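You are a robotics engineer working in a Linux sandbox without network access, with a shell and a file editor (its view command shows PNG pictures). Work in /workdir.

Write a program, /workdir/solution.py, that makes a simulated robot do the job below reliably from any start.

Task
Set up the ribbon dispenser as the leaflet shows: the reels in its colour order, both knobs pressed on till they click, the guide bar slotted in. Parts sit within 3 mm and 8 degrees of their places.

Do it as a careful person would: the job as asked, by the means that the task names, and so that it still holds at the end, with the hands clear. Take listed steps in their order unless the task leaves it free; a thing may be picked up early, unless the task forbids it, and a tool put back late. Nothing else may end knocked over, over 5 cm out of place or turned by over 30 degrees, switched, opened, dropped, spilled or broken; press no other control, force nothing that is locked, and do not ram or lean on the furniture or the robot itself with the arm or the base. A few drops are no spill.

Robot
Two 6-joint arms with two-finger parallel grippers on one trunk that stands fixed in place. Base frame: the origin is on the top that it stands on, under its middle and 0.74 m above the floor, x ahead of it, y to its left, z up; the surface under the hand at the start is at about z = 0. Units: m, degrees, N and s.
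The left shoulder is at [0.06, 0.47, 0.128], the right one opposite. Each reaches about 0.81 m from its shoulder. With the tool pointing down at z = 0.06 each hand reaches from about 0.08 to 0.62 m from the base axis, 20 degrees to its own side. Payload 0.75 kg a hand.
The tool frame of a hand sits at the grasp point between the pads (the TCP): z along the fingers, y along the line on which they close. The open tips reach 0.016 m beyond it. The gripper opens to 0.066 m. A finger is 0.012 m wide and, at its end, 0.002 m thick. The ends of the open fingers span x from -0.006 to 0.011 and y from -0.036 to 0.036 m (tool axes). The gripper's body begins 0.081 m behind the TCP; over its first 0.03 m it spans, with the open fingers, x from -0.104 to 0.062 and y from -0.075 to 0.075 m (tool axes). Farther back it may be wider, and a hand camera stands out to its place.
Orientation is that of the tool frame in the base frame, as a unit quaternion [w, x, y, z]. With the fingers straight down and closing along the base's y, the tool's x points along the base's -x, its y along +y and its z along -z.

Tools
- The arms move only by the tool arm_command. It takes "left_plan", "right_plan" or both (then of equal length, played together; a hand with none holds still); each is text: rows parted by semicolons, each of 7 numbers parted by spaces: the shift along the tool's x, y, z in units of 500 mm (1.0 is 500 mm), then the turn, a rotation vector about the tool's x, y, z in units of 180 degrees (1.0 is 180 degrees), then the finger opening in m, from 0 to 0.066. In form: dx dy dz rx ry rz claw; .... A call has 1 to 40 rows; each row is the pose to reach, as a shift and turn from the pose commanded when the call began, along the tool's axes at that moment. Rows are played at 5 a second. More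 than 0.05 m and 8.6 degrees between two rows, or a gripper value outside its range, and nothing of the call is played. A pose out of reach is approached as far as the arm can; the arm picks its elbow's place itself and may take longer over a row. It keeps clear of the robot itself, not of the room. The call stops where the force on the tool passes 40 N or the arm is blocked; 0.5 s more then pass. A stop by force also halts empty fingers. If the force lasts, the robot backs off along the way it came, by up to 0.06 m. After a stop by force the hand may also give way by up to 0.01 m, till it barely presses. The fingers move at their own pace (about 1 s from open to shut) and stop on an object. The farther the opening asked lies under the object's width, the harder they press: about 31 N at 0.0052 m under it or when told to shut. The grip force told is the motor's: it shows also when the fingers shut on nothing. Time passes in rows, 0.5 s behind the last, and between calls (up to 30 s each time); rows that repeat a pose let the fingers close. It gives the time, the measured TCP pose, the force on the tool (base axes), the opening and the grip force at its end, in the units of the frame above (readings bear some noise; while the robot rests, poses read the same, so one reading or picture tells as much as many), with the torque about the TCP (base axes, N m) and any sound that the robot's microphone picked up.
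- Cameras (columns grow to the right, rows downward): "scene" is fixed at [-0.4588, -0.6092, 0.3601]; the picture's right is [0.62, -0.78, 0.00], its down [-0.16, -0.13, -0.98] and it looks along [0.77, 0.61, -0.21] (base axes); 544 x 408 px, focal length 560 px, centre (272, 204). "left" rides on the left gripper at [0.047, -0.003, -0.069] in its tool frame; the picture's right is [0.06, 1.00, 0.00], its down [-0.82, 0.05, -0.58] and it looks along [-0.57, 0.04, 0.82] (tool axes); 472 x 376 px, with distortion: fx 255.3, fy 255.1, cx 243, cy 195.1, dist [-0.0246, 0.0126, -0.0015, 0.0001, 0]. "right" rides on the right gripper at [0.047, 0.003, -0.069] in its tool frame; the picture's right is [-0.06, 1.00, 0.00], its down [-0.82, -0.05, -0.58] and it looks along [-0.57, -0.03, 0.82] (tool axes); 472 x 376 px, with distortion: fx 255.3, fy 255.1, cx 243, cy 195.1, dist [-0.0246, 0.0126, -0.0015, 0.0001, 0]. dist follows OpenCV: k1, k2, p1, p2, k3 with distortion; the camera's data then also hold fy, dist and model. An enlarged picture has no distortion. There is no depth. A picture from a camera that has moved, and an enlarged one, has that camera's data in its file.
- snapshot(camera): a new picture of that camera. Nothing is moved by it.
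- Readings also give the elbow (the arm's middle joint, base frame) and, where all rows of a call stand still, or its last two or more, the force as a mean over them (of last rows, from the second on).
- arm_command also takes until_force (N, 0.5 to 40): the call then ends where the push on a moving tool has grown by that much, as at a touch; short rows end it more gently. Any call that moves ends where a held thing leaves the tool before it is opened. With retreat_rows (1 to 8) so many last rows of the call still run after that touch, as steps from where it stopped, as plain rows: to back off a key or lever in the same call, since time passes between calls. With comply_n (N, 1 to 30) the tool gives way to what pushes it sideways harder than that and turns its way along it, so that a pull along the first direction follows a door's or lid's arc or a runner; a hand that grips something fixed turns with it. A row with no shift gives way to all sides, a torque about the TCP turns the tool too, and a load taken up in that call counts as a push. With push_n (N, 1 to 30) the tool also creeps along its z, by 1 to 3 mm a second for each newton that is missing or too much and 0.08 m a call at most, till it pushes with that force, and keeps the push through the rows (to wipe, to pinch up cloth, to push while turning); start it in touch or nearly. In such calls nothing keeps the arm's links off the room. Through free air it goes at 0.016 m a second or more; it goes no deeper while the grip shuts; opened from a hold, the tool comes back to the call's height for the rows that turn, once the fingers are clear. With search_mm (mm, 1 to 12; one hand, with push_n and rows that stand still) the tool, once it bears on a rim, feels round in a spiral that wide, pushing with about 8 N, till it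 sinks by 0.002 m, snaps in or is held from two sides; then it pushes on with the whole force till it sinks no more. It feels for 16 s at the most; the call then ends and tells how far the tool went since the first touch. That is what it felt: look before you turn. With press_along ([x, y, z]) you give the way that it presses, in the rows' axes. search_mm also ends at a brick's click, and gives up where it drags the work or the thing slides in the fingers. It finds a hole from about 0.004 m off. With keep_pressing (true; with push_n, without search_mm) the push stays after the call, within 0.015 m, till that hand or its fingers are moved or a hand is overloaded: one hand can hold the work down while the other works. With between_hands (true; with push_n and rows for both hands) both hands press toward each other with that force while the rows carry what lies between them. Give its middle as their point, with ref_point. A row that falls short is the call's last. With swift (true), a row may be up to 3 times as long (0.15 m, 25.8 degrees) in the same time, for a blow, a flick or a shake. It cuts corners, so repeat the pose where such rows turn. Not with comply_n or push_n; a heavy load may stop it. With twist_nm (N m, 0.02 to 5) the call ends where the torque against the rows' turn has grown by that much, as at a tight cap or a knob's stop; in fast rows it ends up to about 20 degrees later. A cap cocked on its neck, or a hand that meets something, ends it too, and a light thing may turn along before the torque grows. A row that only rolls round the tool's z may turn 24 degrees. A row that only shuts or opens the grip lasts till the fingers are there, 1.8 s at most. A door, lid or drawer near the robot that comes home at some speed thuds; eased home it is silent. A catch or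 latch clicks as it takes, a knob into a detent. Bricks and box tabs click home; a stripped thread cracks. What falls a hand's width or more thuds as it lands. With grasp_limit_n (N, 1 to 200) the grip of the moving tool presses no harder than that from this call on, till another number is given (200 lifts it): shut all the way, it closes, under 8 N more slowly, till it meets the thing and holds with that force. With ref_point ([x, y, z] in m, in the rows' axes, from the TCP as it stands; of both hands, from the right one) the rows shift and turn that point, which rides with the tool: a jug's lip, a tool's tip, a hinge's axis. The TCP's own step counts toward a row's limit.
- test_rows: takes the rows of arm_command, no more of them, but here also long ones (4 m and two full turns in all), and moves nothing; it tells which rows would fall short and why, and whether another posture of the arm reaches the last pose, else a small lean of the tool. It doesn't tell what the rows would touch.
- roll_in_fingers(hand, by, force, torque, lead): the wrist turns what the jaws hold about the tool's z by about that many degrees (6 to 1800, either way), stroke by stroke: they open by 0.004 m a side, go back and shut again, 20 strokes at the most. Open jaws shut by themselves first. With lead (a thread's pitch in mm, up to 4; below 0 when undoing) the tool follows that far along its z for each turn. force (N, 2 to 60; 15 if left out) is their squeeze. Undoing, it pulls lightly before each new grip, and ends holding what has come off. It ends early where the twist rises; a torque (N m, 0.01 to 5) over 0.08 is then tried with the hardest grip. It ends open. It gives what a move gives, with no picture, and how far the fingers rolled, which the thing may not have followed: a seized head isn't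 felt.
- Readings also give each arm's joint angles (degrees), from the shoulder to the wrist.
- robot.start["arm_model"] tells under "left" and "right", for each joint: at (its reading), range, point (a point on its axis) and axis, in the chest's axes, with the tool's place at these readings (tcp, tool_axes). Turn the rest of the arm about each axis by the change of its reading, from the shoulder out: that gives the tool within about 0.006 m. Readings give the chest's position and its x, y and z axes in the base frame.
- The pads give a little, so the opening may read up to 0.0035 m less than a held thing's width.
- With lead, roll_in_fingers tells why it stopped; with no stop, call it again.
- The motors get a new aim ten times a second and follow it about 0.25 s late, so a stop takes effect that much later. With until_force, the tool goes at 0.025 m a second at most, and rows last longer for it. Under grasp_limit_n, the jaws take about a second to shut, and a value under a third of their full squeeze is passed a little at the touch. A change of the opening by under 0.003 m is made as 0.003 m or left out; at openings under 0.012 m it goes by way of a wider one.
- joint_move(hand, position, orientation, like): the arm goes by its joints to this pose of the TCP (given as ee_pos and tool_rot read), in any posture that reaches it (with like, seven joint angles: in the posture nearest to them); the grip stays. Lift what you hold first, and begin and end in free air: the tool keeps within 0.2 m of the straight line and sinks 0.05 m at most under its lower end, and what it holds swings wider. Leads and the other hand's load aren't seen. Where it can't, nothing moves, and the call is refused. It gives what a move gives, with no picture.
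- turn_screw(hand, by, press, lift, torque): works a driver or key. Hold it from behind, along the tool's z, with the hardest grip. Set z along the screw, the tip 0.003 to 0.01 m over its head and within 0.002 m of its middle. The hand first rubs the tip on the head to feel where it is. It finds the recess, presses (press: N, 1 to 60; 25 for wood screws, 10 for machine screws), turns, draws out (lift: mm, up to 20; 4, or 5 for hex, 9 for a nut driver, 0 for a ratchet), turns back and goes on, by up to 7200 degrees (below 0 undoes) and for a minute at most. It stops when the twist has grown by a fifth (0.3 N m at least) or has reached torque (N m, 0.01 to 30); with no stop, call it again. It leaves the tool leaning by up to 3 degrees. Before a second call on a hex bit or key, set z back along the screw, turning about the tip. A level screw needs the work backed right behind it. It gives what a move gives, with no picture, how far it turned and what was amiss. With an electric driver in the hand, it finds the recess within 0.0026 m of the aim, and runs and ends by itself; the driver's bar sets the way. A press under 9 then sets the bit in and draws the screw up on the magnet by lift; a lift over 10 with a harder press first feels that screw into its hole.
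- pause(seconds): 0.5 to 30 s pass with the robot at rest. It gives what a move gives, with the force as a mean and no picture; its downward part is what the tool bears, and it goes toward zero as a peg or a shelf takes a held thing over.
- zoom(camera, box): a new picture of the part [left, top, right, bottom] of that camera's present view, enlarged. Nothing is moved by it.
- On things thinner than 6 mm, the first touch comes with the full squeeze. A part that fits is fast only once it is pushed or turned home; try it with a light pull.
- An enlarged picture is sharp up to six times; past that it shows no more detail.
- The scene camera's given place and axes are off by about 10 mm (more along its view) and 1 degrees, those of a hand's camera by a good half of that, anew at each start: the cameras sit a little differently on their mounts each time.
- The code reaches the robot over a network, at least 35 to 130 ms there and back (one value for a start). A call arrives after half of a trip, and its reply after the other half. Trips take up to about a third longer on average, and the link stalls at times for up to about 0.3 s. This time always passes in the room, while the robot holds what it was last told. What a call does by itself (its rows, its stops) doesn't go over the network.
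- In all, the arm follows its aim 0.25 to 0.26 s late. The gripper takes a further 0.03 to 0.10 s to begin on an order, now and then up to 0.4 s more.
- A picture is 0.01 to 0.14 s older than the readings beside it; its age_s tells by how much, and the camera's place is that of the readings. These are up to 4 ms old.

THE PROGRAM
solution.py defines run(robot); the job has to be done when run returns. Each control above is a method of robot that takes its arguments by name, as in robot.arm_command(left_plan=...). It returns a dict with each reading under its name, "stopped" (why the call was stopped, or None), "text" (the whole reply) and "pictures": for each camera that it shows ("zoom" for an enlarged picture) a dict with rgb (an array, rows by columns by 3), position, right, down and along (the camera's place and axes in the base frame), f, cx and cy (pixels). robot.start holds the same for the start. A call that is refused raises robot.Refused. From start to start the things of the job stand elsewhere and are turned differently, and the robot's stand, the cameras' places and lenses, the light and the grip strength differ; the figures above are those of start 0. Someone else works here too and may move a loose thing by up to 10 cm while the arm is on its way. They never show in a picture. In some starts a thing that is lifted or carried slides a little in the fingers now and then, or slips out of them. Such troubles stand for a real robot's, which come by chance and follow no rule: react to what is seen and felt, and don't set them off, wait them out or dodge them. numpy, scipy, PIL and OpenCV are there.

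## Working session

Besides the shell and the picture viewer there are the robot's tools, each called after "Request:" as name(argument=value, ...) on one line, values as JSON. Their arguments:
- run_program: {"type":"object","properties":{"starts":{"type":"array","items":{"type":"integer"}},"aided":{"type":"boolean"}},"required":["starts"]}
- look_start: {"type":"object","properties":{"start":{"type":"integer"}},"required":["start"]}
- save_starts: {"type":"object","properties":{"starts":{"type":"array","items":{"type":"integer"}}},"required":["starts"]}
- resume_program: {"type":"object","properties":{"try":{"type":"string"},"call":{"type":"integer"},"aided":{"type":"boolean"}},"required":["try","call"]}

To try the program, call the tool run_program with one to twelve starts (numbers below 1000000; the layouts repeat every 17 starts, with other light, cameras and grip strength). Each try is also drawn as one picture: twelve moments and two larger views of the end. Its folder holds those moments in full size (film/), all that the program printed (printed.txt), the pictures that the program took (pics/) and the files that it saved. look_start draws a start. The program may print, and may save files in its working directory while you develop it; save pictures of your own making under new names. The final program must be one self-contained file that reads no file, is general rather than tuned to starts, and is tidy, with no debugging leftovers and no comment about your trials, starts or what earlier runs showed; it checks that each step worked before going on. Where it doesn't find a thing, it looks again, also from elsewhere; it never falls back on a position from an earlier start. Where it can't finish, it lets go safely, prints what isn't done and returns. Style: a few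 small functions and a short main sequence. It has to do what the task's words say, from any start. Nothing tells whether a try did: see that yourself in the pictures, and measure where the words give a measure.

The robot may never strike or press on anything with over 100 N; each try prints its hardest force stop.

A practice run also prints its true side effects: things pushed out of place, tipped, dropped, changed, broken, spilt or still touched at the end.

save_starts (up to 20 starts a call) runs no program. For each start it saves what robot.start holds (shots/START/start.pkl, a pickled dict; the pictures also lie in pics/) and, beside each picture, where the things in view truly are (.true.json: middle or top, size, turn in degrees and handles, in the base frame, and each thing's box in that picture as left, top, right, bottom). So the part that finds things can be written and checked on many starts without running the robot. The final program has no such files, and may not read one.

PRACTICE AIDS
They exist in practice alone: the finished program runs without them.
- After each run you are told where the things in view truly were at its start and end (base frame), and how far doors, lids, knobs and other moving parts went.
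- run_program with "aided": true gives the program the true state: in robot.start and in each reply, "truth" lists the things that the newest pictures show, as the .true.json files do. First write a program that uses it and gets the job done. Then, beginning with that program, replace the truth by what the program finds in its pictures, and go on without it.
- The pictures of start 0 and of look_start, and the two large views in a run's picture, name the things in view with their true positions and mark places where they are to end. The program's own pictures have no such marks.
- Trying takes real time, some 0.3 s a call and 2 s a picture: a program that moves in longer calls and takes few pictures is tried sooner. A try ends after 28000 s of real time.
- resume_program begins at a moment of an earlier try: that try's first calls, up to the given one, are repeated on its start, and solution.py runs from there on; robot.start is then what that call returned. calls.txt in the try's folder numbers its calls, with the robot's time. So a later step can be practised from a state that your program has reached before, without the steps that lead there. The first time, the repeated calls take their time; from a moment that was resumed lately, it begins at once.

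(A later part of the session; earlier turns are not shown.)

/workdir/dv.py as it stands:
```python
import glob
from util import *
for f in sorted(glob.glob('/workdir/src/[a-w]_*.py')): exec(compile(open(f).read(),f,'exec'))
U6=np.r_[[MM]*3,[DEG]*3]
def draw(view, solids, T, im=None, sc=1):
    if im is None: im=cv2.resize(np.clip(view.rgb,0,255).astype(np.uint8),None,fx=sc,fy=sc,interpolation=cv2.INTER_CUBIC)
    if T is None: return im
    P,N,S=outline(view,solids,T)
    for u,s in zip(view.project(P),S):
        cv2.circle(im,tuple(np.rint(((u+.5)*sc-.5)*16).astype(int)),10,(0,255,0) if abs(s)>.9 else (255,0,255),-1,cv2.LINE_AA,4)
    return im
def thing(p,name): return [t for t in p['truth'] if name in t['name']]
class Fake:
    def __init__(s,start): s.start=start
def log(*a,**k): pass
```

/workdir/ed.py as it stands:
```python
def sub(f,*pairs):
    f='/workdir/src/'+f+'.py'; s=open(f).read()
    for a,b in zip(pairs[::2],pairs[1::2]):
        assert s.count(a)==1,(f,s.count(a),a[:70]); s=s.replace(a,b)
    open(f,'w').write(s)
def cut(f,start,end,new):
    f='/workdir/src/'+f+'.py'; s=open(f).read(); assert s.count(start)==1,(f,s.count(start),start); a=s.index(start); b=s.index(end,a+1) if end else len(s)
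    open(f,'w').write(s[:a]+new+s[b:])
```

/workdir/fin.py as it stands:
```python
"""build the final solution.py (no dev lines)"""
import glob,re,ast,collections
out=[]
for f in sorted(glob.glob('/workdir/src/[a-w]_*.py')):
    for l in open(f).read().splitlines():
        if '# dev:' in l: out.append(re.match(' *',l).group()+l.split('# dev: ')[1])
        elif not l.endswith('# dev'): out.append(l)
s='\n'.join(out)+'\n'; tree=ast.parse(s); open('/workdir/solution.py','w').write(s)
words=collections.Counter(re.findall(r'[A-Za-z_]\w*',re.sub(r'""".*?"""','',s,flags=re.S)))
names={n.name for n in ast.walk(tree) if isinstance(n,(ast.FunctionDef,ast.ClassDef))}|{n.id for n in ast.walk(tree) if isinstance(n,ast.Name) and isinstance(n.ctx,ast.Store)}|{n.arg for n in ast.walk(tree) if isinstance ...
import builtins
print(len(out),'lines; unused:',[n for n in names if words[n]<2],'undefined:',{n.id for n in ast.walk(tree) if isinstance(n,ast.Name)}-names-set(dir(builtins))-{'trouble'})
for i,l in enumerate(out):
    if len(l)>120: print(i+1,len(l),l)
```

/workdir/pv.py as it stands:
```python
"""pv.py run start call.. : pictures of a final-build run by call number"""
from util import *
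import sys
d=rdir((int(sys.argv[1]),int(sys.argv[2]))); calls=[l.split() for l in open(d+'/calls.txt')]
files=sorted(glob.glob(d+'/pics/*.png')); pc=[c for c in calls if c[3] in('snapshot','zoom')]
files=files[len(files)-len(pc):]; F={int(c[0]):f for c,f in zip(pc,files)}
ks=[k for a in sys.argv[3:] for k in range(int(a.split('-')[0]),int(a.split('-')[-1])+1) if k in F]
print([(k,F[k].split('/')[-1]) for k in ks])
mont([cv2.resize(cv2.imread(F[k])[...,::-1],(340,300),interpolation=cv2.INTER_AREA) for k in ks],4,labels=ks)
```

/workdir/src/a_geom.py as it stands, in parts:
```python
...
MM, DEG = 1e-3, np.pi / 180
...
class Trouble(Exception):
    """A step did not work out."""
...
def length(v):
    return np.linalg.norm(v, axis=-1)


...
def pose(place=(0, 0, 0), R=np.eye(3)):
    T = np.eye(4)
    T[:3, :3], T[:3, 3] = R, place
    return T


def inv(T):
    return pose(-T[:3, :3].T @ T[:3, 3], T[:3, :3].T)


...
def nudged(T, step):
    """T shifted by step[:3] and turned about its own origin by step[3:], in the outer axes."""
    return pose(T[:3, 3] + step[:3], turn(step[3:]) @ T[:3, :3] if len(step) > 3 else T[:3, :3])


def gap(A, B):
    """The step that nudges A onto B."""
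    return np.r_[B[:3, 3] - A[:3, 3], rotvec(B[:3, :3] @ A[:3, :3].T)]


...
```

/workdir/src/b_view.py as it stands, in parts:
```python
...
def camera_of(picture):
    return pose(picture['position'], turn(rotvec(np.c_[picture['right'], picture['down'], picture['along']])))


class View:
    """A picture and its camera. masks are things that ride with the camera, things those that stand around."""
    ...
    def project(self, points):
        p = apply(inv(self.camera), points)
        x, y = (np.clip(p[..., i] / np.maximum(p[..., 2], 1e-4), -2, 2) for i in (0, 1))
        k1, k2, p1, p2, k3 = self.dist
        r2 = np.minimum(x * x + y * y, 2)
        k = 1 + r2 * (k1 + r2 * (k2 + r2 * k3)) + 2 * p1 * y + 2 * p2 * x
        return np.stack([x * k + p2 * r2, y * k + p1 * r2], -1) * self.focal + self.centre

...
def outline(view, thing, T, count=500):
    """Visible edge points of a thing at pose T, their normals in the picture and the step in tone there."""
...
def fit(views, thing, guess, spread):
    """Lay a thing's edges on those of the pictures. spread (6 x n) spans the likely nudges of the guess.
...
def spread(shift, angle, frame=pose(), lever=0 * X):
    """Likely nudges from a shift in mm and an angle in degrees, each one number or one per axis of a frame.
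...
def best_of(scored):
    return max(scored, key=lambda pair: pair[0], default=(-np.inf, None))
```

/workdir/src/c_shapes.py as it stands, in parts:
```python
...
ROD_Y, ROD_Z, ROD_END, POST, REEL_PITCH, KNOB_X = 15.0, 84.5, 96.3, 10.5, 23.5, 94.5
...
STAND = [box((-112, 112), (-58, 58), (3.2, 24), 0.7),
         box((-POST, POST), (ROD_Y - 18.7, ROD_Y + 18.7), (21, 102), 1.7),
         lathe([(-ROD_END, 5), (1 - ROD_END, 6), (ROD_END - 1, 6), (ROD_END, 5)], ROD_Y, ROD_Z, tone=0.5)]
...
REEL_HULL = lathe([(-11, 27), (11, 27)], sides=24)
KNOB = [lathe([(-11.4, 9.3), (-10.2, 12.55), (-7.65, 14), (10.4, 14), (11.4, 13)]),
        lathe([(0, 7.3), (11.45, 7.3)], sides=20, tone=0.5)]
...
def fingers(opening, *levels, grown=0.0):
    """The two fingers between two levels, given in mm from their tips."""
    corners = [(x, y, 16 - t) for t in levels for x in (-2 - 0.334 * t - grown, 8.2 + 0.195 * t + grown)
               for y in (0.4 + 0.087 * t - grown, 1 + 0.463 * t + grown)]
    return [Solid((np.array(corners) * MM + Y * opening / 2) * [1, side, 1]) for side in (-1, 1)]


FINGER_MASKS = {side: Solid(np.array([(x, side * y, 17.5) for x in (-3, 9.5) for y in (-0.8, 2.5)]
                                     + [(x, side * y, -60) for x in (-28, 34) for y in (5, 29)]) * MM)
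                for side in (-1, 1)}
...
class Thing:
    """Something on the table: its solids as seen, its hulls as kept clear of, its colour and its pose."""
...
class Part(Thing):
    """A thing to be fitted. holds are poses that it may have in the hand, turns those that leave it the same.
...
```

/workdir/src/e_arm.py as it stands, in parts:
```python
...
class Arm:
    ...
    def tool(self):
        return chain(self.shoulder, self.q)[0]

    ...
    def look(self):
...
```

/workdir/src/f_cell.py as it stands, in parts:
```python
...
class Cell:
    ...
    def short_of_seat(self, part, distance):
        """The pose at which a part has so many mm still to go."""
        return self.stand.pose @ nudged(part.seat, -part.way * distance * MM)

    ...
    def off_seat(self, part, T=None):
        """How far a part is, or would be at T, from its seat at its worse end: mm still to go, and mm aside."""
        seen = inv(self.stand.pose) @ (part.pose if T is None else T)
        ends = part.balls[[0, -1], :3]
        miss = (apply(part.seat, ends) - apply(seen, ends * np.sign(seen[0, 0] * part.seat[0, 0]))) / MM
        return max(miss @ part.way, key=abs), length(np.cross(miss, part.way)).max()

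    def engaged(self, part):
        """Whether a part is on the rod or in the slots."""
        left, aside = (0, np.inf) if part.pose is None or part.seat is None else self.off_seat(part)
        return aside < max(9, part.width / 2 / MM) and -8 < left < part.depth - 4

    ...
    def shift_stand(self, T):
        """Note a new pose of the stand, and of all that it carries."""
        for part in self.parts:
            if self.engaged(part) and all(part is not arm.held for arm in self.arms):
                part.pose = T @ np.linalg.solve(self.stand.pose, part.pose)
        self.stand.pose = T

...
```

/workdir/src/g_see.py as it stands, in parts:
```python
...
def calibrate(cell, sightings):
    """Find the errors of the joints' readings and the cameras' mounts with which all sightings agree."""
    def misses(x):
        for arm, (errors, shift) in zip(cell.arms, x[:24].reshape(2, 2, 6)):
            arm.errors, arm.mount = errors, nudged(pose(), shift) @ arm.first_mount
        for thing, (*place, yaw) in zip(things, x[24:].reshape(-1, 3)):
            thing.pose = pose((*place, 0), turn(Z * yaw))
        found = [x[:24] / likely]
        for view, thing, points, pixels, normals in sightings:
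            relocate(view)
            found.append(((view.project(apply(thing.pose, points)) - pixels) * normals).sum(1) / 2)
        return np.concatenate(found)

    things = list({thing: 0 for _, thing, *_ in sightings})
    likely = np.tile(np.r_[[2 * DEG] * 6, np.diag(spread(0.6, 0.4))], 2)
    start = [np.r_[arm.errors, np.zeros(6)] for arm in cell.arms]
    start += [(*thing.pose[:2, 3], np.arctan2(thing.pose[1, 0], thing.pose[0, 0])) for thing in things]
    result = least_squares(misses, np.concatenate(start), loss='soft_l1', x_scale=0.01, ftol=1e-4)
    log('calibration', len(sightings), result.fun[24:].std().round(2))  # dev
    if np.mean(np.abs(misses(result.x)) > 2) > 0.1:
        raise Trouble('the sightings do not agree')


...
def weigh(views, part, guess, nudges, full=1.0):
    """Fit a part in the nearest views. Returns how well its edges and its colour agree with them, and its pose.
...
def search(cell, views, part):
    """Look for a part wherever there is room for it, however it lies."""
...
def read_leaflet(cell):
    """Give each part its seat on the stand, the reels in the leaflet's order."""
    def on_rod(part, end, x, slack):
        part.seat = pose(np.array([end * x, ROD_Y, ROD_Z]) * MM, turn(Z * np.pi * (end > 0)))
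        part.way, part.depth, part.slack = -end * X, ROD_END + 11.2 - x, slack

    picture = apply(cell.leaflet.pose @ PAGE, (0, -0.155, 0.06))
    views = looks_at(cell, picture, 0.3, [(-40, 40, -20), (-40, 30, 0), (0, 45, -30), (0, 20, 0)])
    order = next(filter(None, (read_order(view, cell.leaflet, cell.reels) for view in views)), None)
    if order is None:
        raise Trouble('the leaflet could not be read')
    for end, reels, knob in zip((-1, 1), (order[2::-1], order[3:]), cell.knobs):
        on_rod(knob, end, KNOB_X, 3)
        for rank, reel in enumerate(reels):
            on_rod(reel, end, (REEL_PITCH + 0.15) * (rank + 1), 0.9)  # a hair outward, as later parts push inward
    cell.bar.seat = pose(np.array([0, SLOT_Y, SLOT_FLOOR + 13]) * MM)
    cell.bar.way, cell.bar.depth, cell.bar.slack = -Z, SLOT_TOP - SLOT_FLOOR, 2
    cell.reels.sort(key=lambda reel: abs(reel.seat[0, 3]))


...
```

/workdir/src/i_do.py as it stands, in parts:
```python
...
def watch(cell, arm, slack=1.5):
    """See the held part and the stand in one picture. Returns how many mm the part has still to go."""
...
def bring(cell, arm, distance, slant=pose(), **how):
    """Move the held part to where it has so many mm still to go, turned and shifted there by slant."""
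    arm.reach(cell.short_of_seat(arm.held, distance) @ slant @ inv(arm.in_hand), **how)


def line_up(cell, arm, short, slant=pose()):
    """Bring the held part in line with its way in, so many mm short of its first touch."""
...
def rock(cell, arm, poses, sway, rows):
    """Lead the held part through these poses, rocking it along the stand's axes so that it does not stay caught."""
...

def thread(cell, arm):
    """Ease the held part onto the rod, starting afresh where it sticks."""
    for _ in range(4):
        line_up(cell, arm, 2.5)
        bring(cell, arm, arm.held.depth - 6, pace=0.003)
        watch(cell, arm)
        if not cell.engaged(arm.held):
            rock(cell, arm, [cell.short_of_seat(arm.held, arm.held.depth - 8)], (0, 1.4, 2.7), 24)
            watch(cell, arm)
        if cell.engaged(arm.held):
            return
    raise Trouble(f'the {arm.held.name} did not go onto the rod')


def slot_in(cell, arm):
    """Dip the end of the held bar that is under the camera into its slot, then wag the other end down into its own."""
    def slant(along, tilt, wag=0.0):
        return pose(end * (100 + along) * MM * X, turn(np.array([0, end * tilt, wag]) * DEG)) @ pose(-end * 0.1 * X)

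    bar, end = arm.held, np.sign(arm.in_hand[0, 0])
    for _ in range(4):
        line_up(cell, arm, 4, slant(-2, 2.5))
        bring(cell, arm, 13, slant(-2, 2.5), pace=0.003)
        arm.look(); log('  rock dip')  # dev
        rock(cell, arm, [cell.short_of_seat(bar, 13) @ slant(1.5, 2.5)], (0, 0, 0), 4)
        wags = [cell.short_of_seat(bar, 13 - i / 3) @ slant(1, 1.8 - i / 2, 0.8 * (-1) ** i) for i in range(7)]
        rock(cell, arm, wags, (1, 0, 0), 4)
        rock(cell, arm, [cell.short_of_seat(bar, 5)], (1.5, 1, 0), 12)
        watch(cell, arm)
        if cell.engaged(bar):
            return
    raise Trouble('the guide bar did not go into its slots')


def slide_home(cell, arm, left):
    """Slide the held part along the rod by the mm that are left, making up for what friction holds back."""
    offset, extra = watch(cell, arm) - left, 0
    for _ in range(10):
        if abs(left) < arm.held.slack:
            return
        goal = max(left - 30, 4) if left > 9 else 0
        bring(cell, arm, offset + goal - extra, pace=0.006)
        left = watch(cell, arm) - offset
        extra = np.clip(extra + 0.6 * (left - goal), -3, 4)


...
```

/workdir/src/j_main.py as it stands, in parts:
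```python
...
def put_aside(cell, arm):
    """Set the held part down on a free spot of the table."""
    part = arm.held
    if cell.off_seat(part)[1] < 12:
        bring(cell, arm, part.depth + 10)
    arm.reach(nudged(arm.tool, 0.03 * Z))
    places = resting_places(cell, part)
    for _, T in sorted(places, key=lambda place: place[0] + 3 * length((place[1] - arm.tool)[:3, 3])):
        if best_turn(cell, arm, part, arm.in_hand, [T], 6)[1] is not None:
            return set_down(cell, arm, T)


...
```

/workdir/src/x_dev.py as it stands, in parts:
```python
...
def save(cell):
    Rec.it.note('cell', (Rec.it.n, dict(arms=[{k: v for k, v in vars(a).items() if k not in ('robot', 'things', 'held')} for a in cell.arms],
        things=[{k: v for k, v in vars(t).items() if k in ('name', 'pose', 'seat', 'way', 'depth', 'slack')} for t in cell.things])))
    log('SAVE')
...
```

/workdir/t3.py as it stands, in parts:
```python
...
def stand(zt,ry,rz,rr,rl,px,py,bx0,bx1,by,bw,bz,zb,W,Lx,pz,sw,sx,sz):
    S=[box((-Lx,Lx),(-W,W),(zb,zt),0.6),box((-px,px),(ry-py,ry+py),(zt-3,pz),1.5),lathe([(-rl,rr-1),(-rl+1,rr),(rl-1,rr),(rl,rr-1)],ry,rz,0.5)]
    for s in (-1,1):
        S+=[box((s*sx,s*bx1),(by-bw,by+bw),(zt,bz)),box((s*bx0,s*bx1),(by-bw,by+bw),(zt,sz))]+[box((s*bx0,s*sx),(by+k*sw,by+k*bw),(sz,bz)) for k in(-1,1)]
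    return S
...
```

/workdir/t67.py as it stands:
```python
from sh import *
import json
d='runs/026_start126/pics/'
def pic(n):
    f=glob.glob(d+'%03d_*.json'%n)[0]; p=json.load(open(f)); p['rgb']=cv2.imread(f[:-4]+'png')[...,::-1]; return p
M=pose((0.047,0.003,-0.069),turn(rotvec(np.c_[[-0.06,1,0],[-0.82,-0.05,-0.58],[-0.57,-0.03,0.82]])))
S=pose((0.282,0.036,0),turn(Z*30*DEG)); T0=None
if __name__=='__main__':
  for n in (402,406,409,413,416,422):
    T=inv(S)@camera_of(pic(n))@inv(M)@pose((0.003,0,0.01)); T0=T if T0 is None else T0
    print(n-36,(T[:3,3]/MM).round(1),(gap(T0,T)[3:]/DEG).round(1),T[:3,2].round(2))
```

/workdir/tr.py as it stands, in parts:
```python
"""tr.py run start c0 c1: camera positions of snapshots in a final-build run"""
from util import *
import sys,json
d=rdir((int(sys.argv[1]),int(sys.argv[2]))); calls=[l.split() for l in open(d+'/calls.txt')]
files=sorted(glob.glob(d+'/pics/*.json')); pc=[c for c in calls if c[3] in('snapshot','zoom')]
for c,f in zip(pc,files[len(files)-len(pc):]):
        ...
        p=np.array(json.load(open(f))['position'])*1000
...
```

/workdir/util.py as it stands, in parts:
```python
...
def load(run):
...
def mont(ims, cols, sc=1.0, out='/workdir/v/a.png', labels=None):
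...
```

```bash
cd /workdir && cat > t68.py <<'EOF'
from t67 import *
import dv
p0=json.load(open(d+'000_right.json')); p0['rgb']=cv2.imread(d+'000_right.png')[...,::-1]
roots = Thing('fingers', fingers(0.066, 29, 39, grown=0.2), T=inv(M))
views, tips = [View(p0, M, [roots])], Thing('fingers', fingers(0.066, 0, 38), black)
_, T = best_of(fit(views, tips, pose(off), spread(5, 0.5)) for off in product((-0.005, 0.005), repeat=3))
mount = inv(fit(views, tips, pose(T[:3, 3]), spread(1, 0.5))[1]) @ M
knob=Part('knob', KNOB, brown, KNOB[0], [(10, 0)], [-20,20], range(0,360,10), [0])
l=np.log(5+np.median(pic(413)['rgb'][10:100,380:460].reshape(-1,3),0)); g=np.exp([-0.07-(l[0]-l[1]),0,0.04-(l[2]-l[1])]).astype(np.float32)
masks=[Thing('finger',[m],T=inv(mount)@pose(s*0.0268/2*Y)) for s,m in FINGER_MASKS.items()]
H=[h for h in knob.holds if h[0,0]<0 and h[2,0]>0][0]; ims=[]
for n in (403,407,410,414,417):
    v=View(pic(n),mount,masks,[],g)
    q0=weigh([v],knob,H,spread(0.1,0.1),0.6)[0]; R=[weigh([v],knob,nudged(H,np.r_[0*X,Y*p*DEG]),s*spread(2,4),0.6) for p,s in ((0,1),(-20,2),(0,2),(20,2))]
    print(n,'null %.2f'%q0,*['| %.2f %s'%(q,(gap(H,T)/np.r_[[MM]*3,[DEG]*3]).round(1)[[0,1,2,4]]) for q,T in R])
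    if n==403: H=R[0][1]
    if n in (403,414):
      for T in (H,max(R,key=lambda r:r[0])[1]):
        im=np.ascontiguousarray(pic(n)['rgb'])
        for x,y in v.project(outline(v,knob,T)[0]): cv2.circle(im,(int(round(x)),int(round(y))),1,(0,255,0),-1)
        ims.append(cv2.resize(im,(330,330),interpolation=cv2.INTER_AREA))
mont(ims,4)
st=Thing('stand',STAND,wood); P=S
for n in (402,406,409,413,416):
    p=pic(n); tool=camera_of(p)@inv(M); knob.pose=tool@H
    reels=[Thing('r',[REEL_HULL],brown,T=P@pose((k*0.0235,0.015,0.0835))) for k in (-3,-2,-1,1,2,3)]
    v=View(p,tool@mount,masks,[knob]+reels,g)
    q,T=fit([v],st,P,spread(1.5,0.5)) if n>402 else best_of(fit([v],st,nudged(P,np.array(o)),spread(6,2)) for o in product((-0.008,0.008),repeat=3))
    print(n,'stand %.2f'%q,len(outline(v,st,T)[0]),(gap(pose(),inv(P)@T)/np.r_[[MM]*3,[DEG]*3]).round(1),((inv(T)@knob.pose)[:3,3]/MM).round(1)); P=T
EOF
python3 t68.py 2>&1 | cut -c1-220 | head -20
```

```text
Traceback (most recent call last):
  File "/workdir/t68.py", line 13, in <module>
    v=View(pic(n),mount,masks,[],g)
           ~~~^^^
  File "/workdir/t67.py", line 5, in pic
    f=glob.glob(d+'%03d_*.json'%n)[0]; p=json.load(open(f)); p['rgb']=cv2.imread(f[:-4]+'png')[...,::-1]; return p
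      ~~~~~~~~~~~~~~~~~~~~~~~~~~~~^^^
IndexError: list index out of range
```

View /workdir/v/a.png

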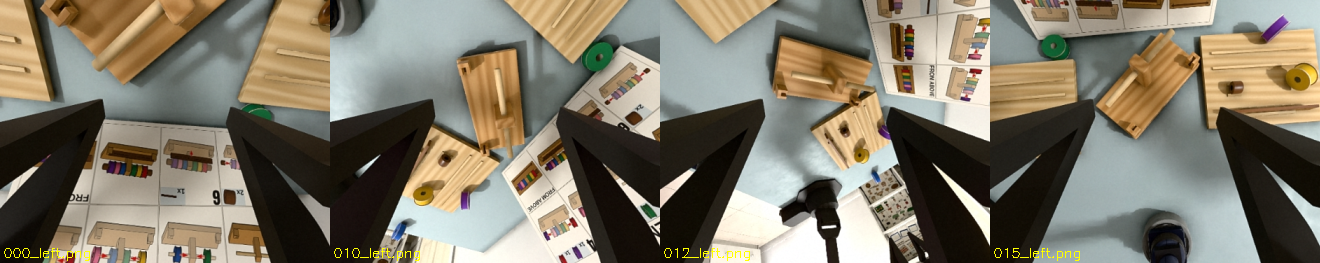

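```bash
cd /workdir; ls runs/026_start126/pics | grep "^40[2-9]\|^41[0-7]" | tr '\n' ' '; python3 - <<'EOF'
from util import *
L=load((24,88)); n,kw,r=next(x for x in L[300:] if x[0]=='zoom'); p=r['pictures']['zoom']; print(kw,{k:v for k,v in p.items() if k in('f','cx','cy')},p['rgb'].shape)
EOF
```

```text
402_zoom.json 402_zoom.png 406_right.json 406_right.png 407_zoom.json 407_zoom.png 409_right.json 409_right.png 410_zoom.json 410_zoom.png 413_right.json 413_right.png 414_zoom.json 414_zoom.png 416_right.json 416_right.png 417_zoom.json 417_zoom.png {'camera': 'right', 'box': [174, 75, 313, 215]} {'f': 683.0, 'cx': 234.5, 'cy': 322.8} (376, 472, 3)
```

```bash
cd /workdir && sed -i 's/(402,406/(401,406/; s/n>402/n>401/; s/403/402/g' t68.py && python3 t68.py 2>&1 | cut -c1-220 | head -20
```

```text
402 null 0.45 | 0.46 [ 0.6 -0.   0.3 -0.7] | 0.44 [ 0.6 -0.   0.3 -0.4] | 0.42 [ 0.6 -0.   0.4 -1.1] | 0.45 [ 0.6 -0.   0.2  0.1]
407 null 0.52 | 0.51 [ 0.  0. -0. -0.] | 0.54 [-0.  -0.   0.1 -0.7] | 0.52 [ 0.  0. -0.  0.] | 0.54 [ 0.   0.  -0.1  0.2]
410 null 0.54 | 0.53 [ 0.1  0.  -0.1 -0.4] | 0.56 [ 0.1  0.  -0.  -0.9] | 0.53 [ 0.1  0.1 -0.1 -0.4] | 0.52 [ 0.1  0.  -0.1 -0.6]
414 null 0.10 | 0.50 [ 0.3  0.  -0.8 -5.3] | 0.50 [ 0.3  0.  -0.8 -5.5] | 0.51 [ 0.3  0.  -0.8 -5.4] | 0.49 [ 0.3  0.  -0.9 -5.2]
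417 null 0.14 | 0.53 [ 0.3  0.  -0.9 -5.2] | 0.57 [ 0.3  0.1 -0.8 -5.4] | 0.51 [ 0.3  0.1 -0.8 -5.1] | 0.57 [ 0.3  0.1 -0.9 -5.2]
401 stand 0.55 320 [ 0.5 -3.6  0.4 -0.9  0.1  0.6] [-121.1   15.9   83.3]
406 stand 0.58 319 [-0.4  0.7  0.1  0.1  0.1  0. ] [-109.8   14.8   83.3]
409 stand 0.59 314 [0.1 0.1 0.2 0.1 0.  0. ] [-107.6   17.5   82.1]
413 stand 0.56 331 [ 1.6  0.5  1.4  0.1  0.8 -0.2] [-104.1   15.3   82.8]
416 stand 0.24 324 [-3.3 -1.4 -0.8 -0.2  0.2  0.8] [-115.1   15.1   83.8]
```

View /workdir/v/a.png

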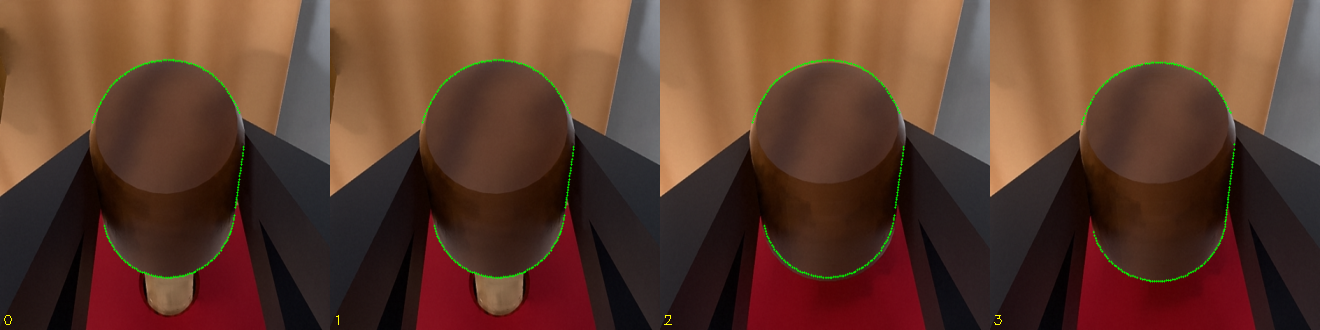

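```bash
cd /workdir && cat > e10.py <<'EOF'
from ed import *
cut('i_do','def thread(cell, arm):','def slot_in(','''def comes_free(cell, arm):
    """Draw the held part back a little. Returns whether it has come free rather than taken the stand along."""
    before = arm.tool
    bring(cell, arm, arm.held.depth + 10)
    view, step = arm.look(), (arm.tool - before)[:3, 3]
    stayed, *followed = (fit([view], cell.stand, nudged(cell.stand.pose, share * step), spread(2, 1))
                         for share in (0, 0.5, 1))
    quality, T = best_of(followed)
    log('  free', '%.2f %.2f' % (stayed[0], quality), show=[(cell.stand, T)])  # dev
    if quality > max(1.3 * stayed[0], 0.25):
        cell.shift_stand(T)
    return cell.off_seat(arm.held)[0] > arm.held.depth + 1


def thread(cell, arm):
    """Ease the held part onto the rod, rocking it where it sticks and starting afresh where it has missed."""
    for tried in range(5):
        if not tried or comes_free(cell, arm):
            line_up(cell, arm, 2.5)
            bring(cell, arm, arm.held.depth - 6, pace=0.003)
            watch(cell, arm)
        if not cell.engaged(arm.held):
            rock(cell, arm, [cell.short_of_seat(arm.held, arm.held.depth - 8)], (0, 1.4, 2.7), 24)
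            watch(cell, arm)
        if cell.engaged(arm.held):
            return
    raise Trouble(f'the {arm.held.name} did not go onto the rod')


''')
sub('i_do','''    """Slide the held part along the rod by the mm that are left, making up for what friction holds back."""
    offset, extra = watch(cell, arm) - left, 0
    for _ in range(10):
        if abs(left) < arm.held.slack:
''','''    """Slide the held part along the rod by the mm that are left, unless the stand gives way instead."""
    offset, extra, stood = watch(cell, arm) - left, 0, cell.stand.pose
    for _ in range(10):
        if abs(left) < arm.held.slack or length((cell.stand.pose - stood)[:2, 3]) > 0.006:
''')
sub('j_main','''    if cell.off_seat(part)[1] < 12:
        bring(cell, arm, part.depth + 10)
''','''    if cell.off_seat(part)[1] < 12 and not comes_free(cell, arm):
        raise Trouble(f'the {part.name} is stuck on the stand')
''')
sub('g_see','on_rod(knob, end, KNOB_X, 3)','on_rod(knob, end, KNOB_X, 4)',
'''        raise Trouble('the sightings do not agree')''','''        misses(np.concatenate(start))  # takes the errors back
        raise Trouble('the sightings do not agree')''')
EOF
python3 e10.py && python3 fin.py
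cat >> t68.py <<'EOF'
a,b=pic(413),pic(416); ta,tb=camera_of(a)@inv(M),camera_of(b)@inv(M); knob.pose=ta@H
P=best_of(fit([View(a,ta@mount,masks,[knob]+reels,g)],st,nudged(S,np.array(o)),spread(4,1)) for o in product((-0.004,0.004),repeat=3))[1]; knob.pose=tb@H
for sh_ in (0,0.5,1):
    q,T=fit([v],st,nudged(P,sh_*(tb-ta)[:3,3]),spread(2,1)); print('share',sh_,round(q,2),((inv(T)@knob.pose)[:3,3]/MM).round(1))
EOF
python3 t68.py | tail -3; grep joint_move runs/026_start122/calls.txt | awk '{printf "%s ", $1}'
```

```text
1596 lines; unused: [] undefined: set()
share 0 0.26 [-116.2   14.8   83.5]
share 0.5 0.26 [-116.3   14.2   83.4]
share 1 0.53 [-103.5   15.5   84. ]
3 5 438 439 716 718 
```

```bash
cd /workdir && sed -n '420,440p' runs/026_start122/calls.txt | awk '{printf "%s:%s:%s ", $1, $2, substr($4,1,1)}'; python3 tr.py 26 122 400 500; python3 pv.py 26 122 424-437 | cut -c1-200
```

```text
420:527.4:a 421:527.5:s 422:527.6:z 423:529.6:a 424:529.8:s 425:529.9:z 426:533.5:a 427:534.5:a 428:534.6:s 429:534.7:z 430:536.7:a 431:536.9:s 432:537.0:z 433:538.9:a 434:539.9:a 435:541.3:a 436:547.4:a 437:549.2:a 438:550.1:j 439:551.0:j 440:554.8:a . . 407r(246,-303,163) 410r(359,-252,172) 413r(354,-269,136) 418r(352,-269,160) . 424r(366,-68,160) 428r(428,-86,164) 431r(429,-102,152) . . . . . . . . . . . . . 470r(321,-49,166) 473r(323,-47,168) . . 486r(387,-135,151) 489r(407,-60,146) . 499r(410,-55,142) 
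[(424, '463_right.png'), (425, '464_zoom.png'), (428, '467_right.png'), (429, '468_zoom.png'), (431, '470_right.png'), (432, '471_zoom.png')]
```

View /workdir/v/a.png

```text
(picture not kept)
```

```bash
cd /workdir; cat > t69.py <<'EOF'
"""examine scores; truth: an untouched knob's hole faces the middle (y=0)"""
from util import *
import re
rows=[]
for d in sorted(glob.glob('runs/01[78]_*')+glob.glob('runs/02[0234]_*')):
    run=(int(d[5:8]),int(d.split('start')[1])); S={x[0]:x[1][0][1] for n,kw,x in load(run) if n=='note' and kw=='show'}
    for l in open(d+'/log.txt'):
        m=re.search(r'p(\d+) +examine ([\d.]+) ([\d.]+) hole ([\d.]+) (\S+)',l)
        if m:
            k,f,a,h,c=map(float,m.groups()); T=S[int(k)]
            if T[2,3]>0.022: rows.append((f,a,h,c*np.sign(-T[1,0]*T[1,3]),abs(T[1,0])))
R=np.array(rows); np.save('v/ex.npy',R)
for name,s in (('hole end',R[:,3]>0.3),('closed end',R[:,3]<-0.3)):
    r=R[s]; print(name,len(r),'hole',np.percentile(r[:,2],[0,2,5,10,50,90,95,98,100]).round(2),'f-a',np.percentile(r[:,0]-r[:,1],[0,5,50,95,100]).round(2))
    r=r[np.argsort(r[:,2]*np.sign(r[:,3]))][:6]; print(r.round(2).tolist())
print('side-on',(np.abs(R[:,3])<=0.3).sum())
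EOF
python3 t69.py 2>&1 | head
```

```text
hole end 1 hole [0.03 0.03 0.03 0.03 0.03 0.03 0.03 0.03 0.03] f-a [-0.01 -0.01 -0.01 -0.01 -0.01]
[[0.55, 0.56, 0.03, 0.75, 0.44]]
closed end 121 hole [0.03 0.03 0.03 0.04 0.06 0.13 0.16 0.33 0.37] f-a [-0.38 -0.36 -0.27 -0.18 -0.13]
[[0.44, 0.61, 0.37, -0.38, 1.0], [0.52, 0.75, 0.33, -0.4, 0.99], [0.37, 0.5, 0.33, -0.39, 1.0], [0.44, 0.68, 0.33, -0.31, 1.0], [0.34, 0.48, 0.22, -0.35, 1.0], [0.48, 0.76, 0.16, -0.33, 1.0]]
side-on 1
```

```bash
cd /workdir && ls && grep -n "hole" src/g_see.py | head -40 && wc -l src/*.py solution.py
```

```text
chk.py
dv.py
e1.py
e10.py
e2.py
e3.py
e4.py
e5.py
e6.py
e7.py
e8.py
e9.py
ed.py
fin.py
kin.py
mk.sh
mont.py
old
pics
plot.py
pv.py
res.py
runs
sc.py
sh.py
shapefit.py
shots
solution.py
src
start0
sv.py
t11.py
t12.py
t13.py
t14.py
t15.py
t16.py
t17.py
t18.py
t19.py
t2.py
t20.py
t21.py
t22.py
t23.py
t24.py
t25.py
t26.py
t27.py
t27b.py
t28.py
t29.py
t3.py
t30.py
t31.py
t32.py
t33.py
t34.py
t35.py
t36.py
t37.py
t38.py
t39.py
t40.py
t41.py
t42.py
t43.py
t44.py
t45.py
t46.py
t47.py
t48.py
t49.py
t50.py
t51.py
t52.py
t53.py
t54.py
t55.py
t56.py
t57.py
t58.py
t59.py
t6.py
t60.py
t61.py
t62.py
t63.py
t64.py
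t65.py
t66.py
t67.py
t68.py
t69.py
tr.py
util.py
v
301:    """A view of the whole stand from above, leaning toward its front by about the wanted degrees."""
352:    """Make out which way a knob's hole faces, from a close look at one of its ends."""
361:        hole, _ = fit(views, Thing('hole', HOLE, brown), facing[1], spread(0.3, 1))
362:        quality, T = facing if hole > 0.33 else away
363:        log('  examine %.2f %.2f hole %.2f' % (facing[0], away[0], hole), T[:3, 0] @ unit(view.eye - place), show=[(knob, T)])  # dev
367:    raise Trouble('the hole of the knob was not found')
391:    """Look over the whole table for the stand and the loose parts."""
   115 src/a_geom.py
   167 src/b_view.py
   118 src/c_shapes.py
    46 src/d_kin.py
   149 src/e_arm.py
   165 src/f_cell.py
   397 src/g_see.py
    98 src/h_plan.py
   283 src/i_do.py
    80 src/j_main.py
    54 src/x_dev.py
    14 src/y5.py
     8 src/y6.py
    23 src/y7.py
  1596 solution.py
  3313 total
```

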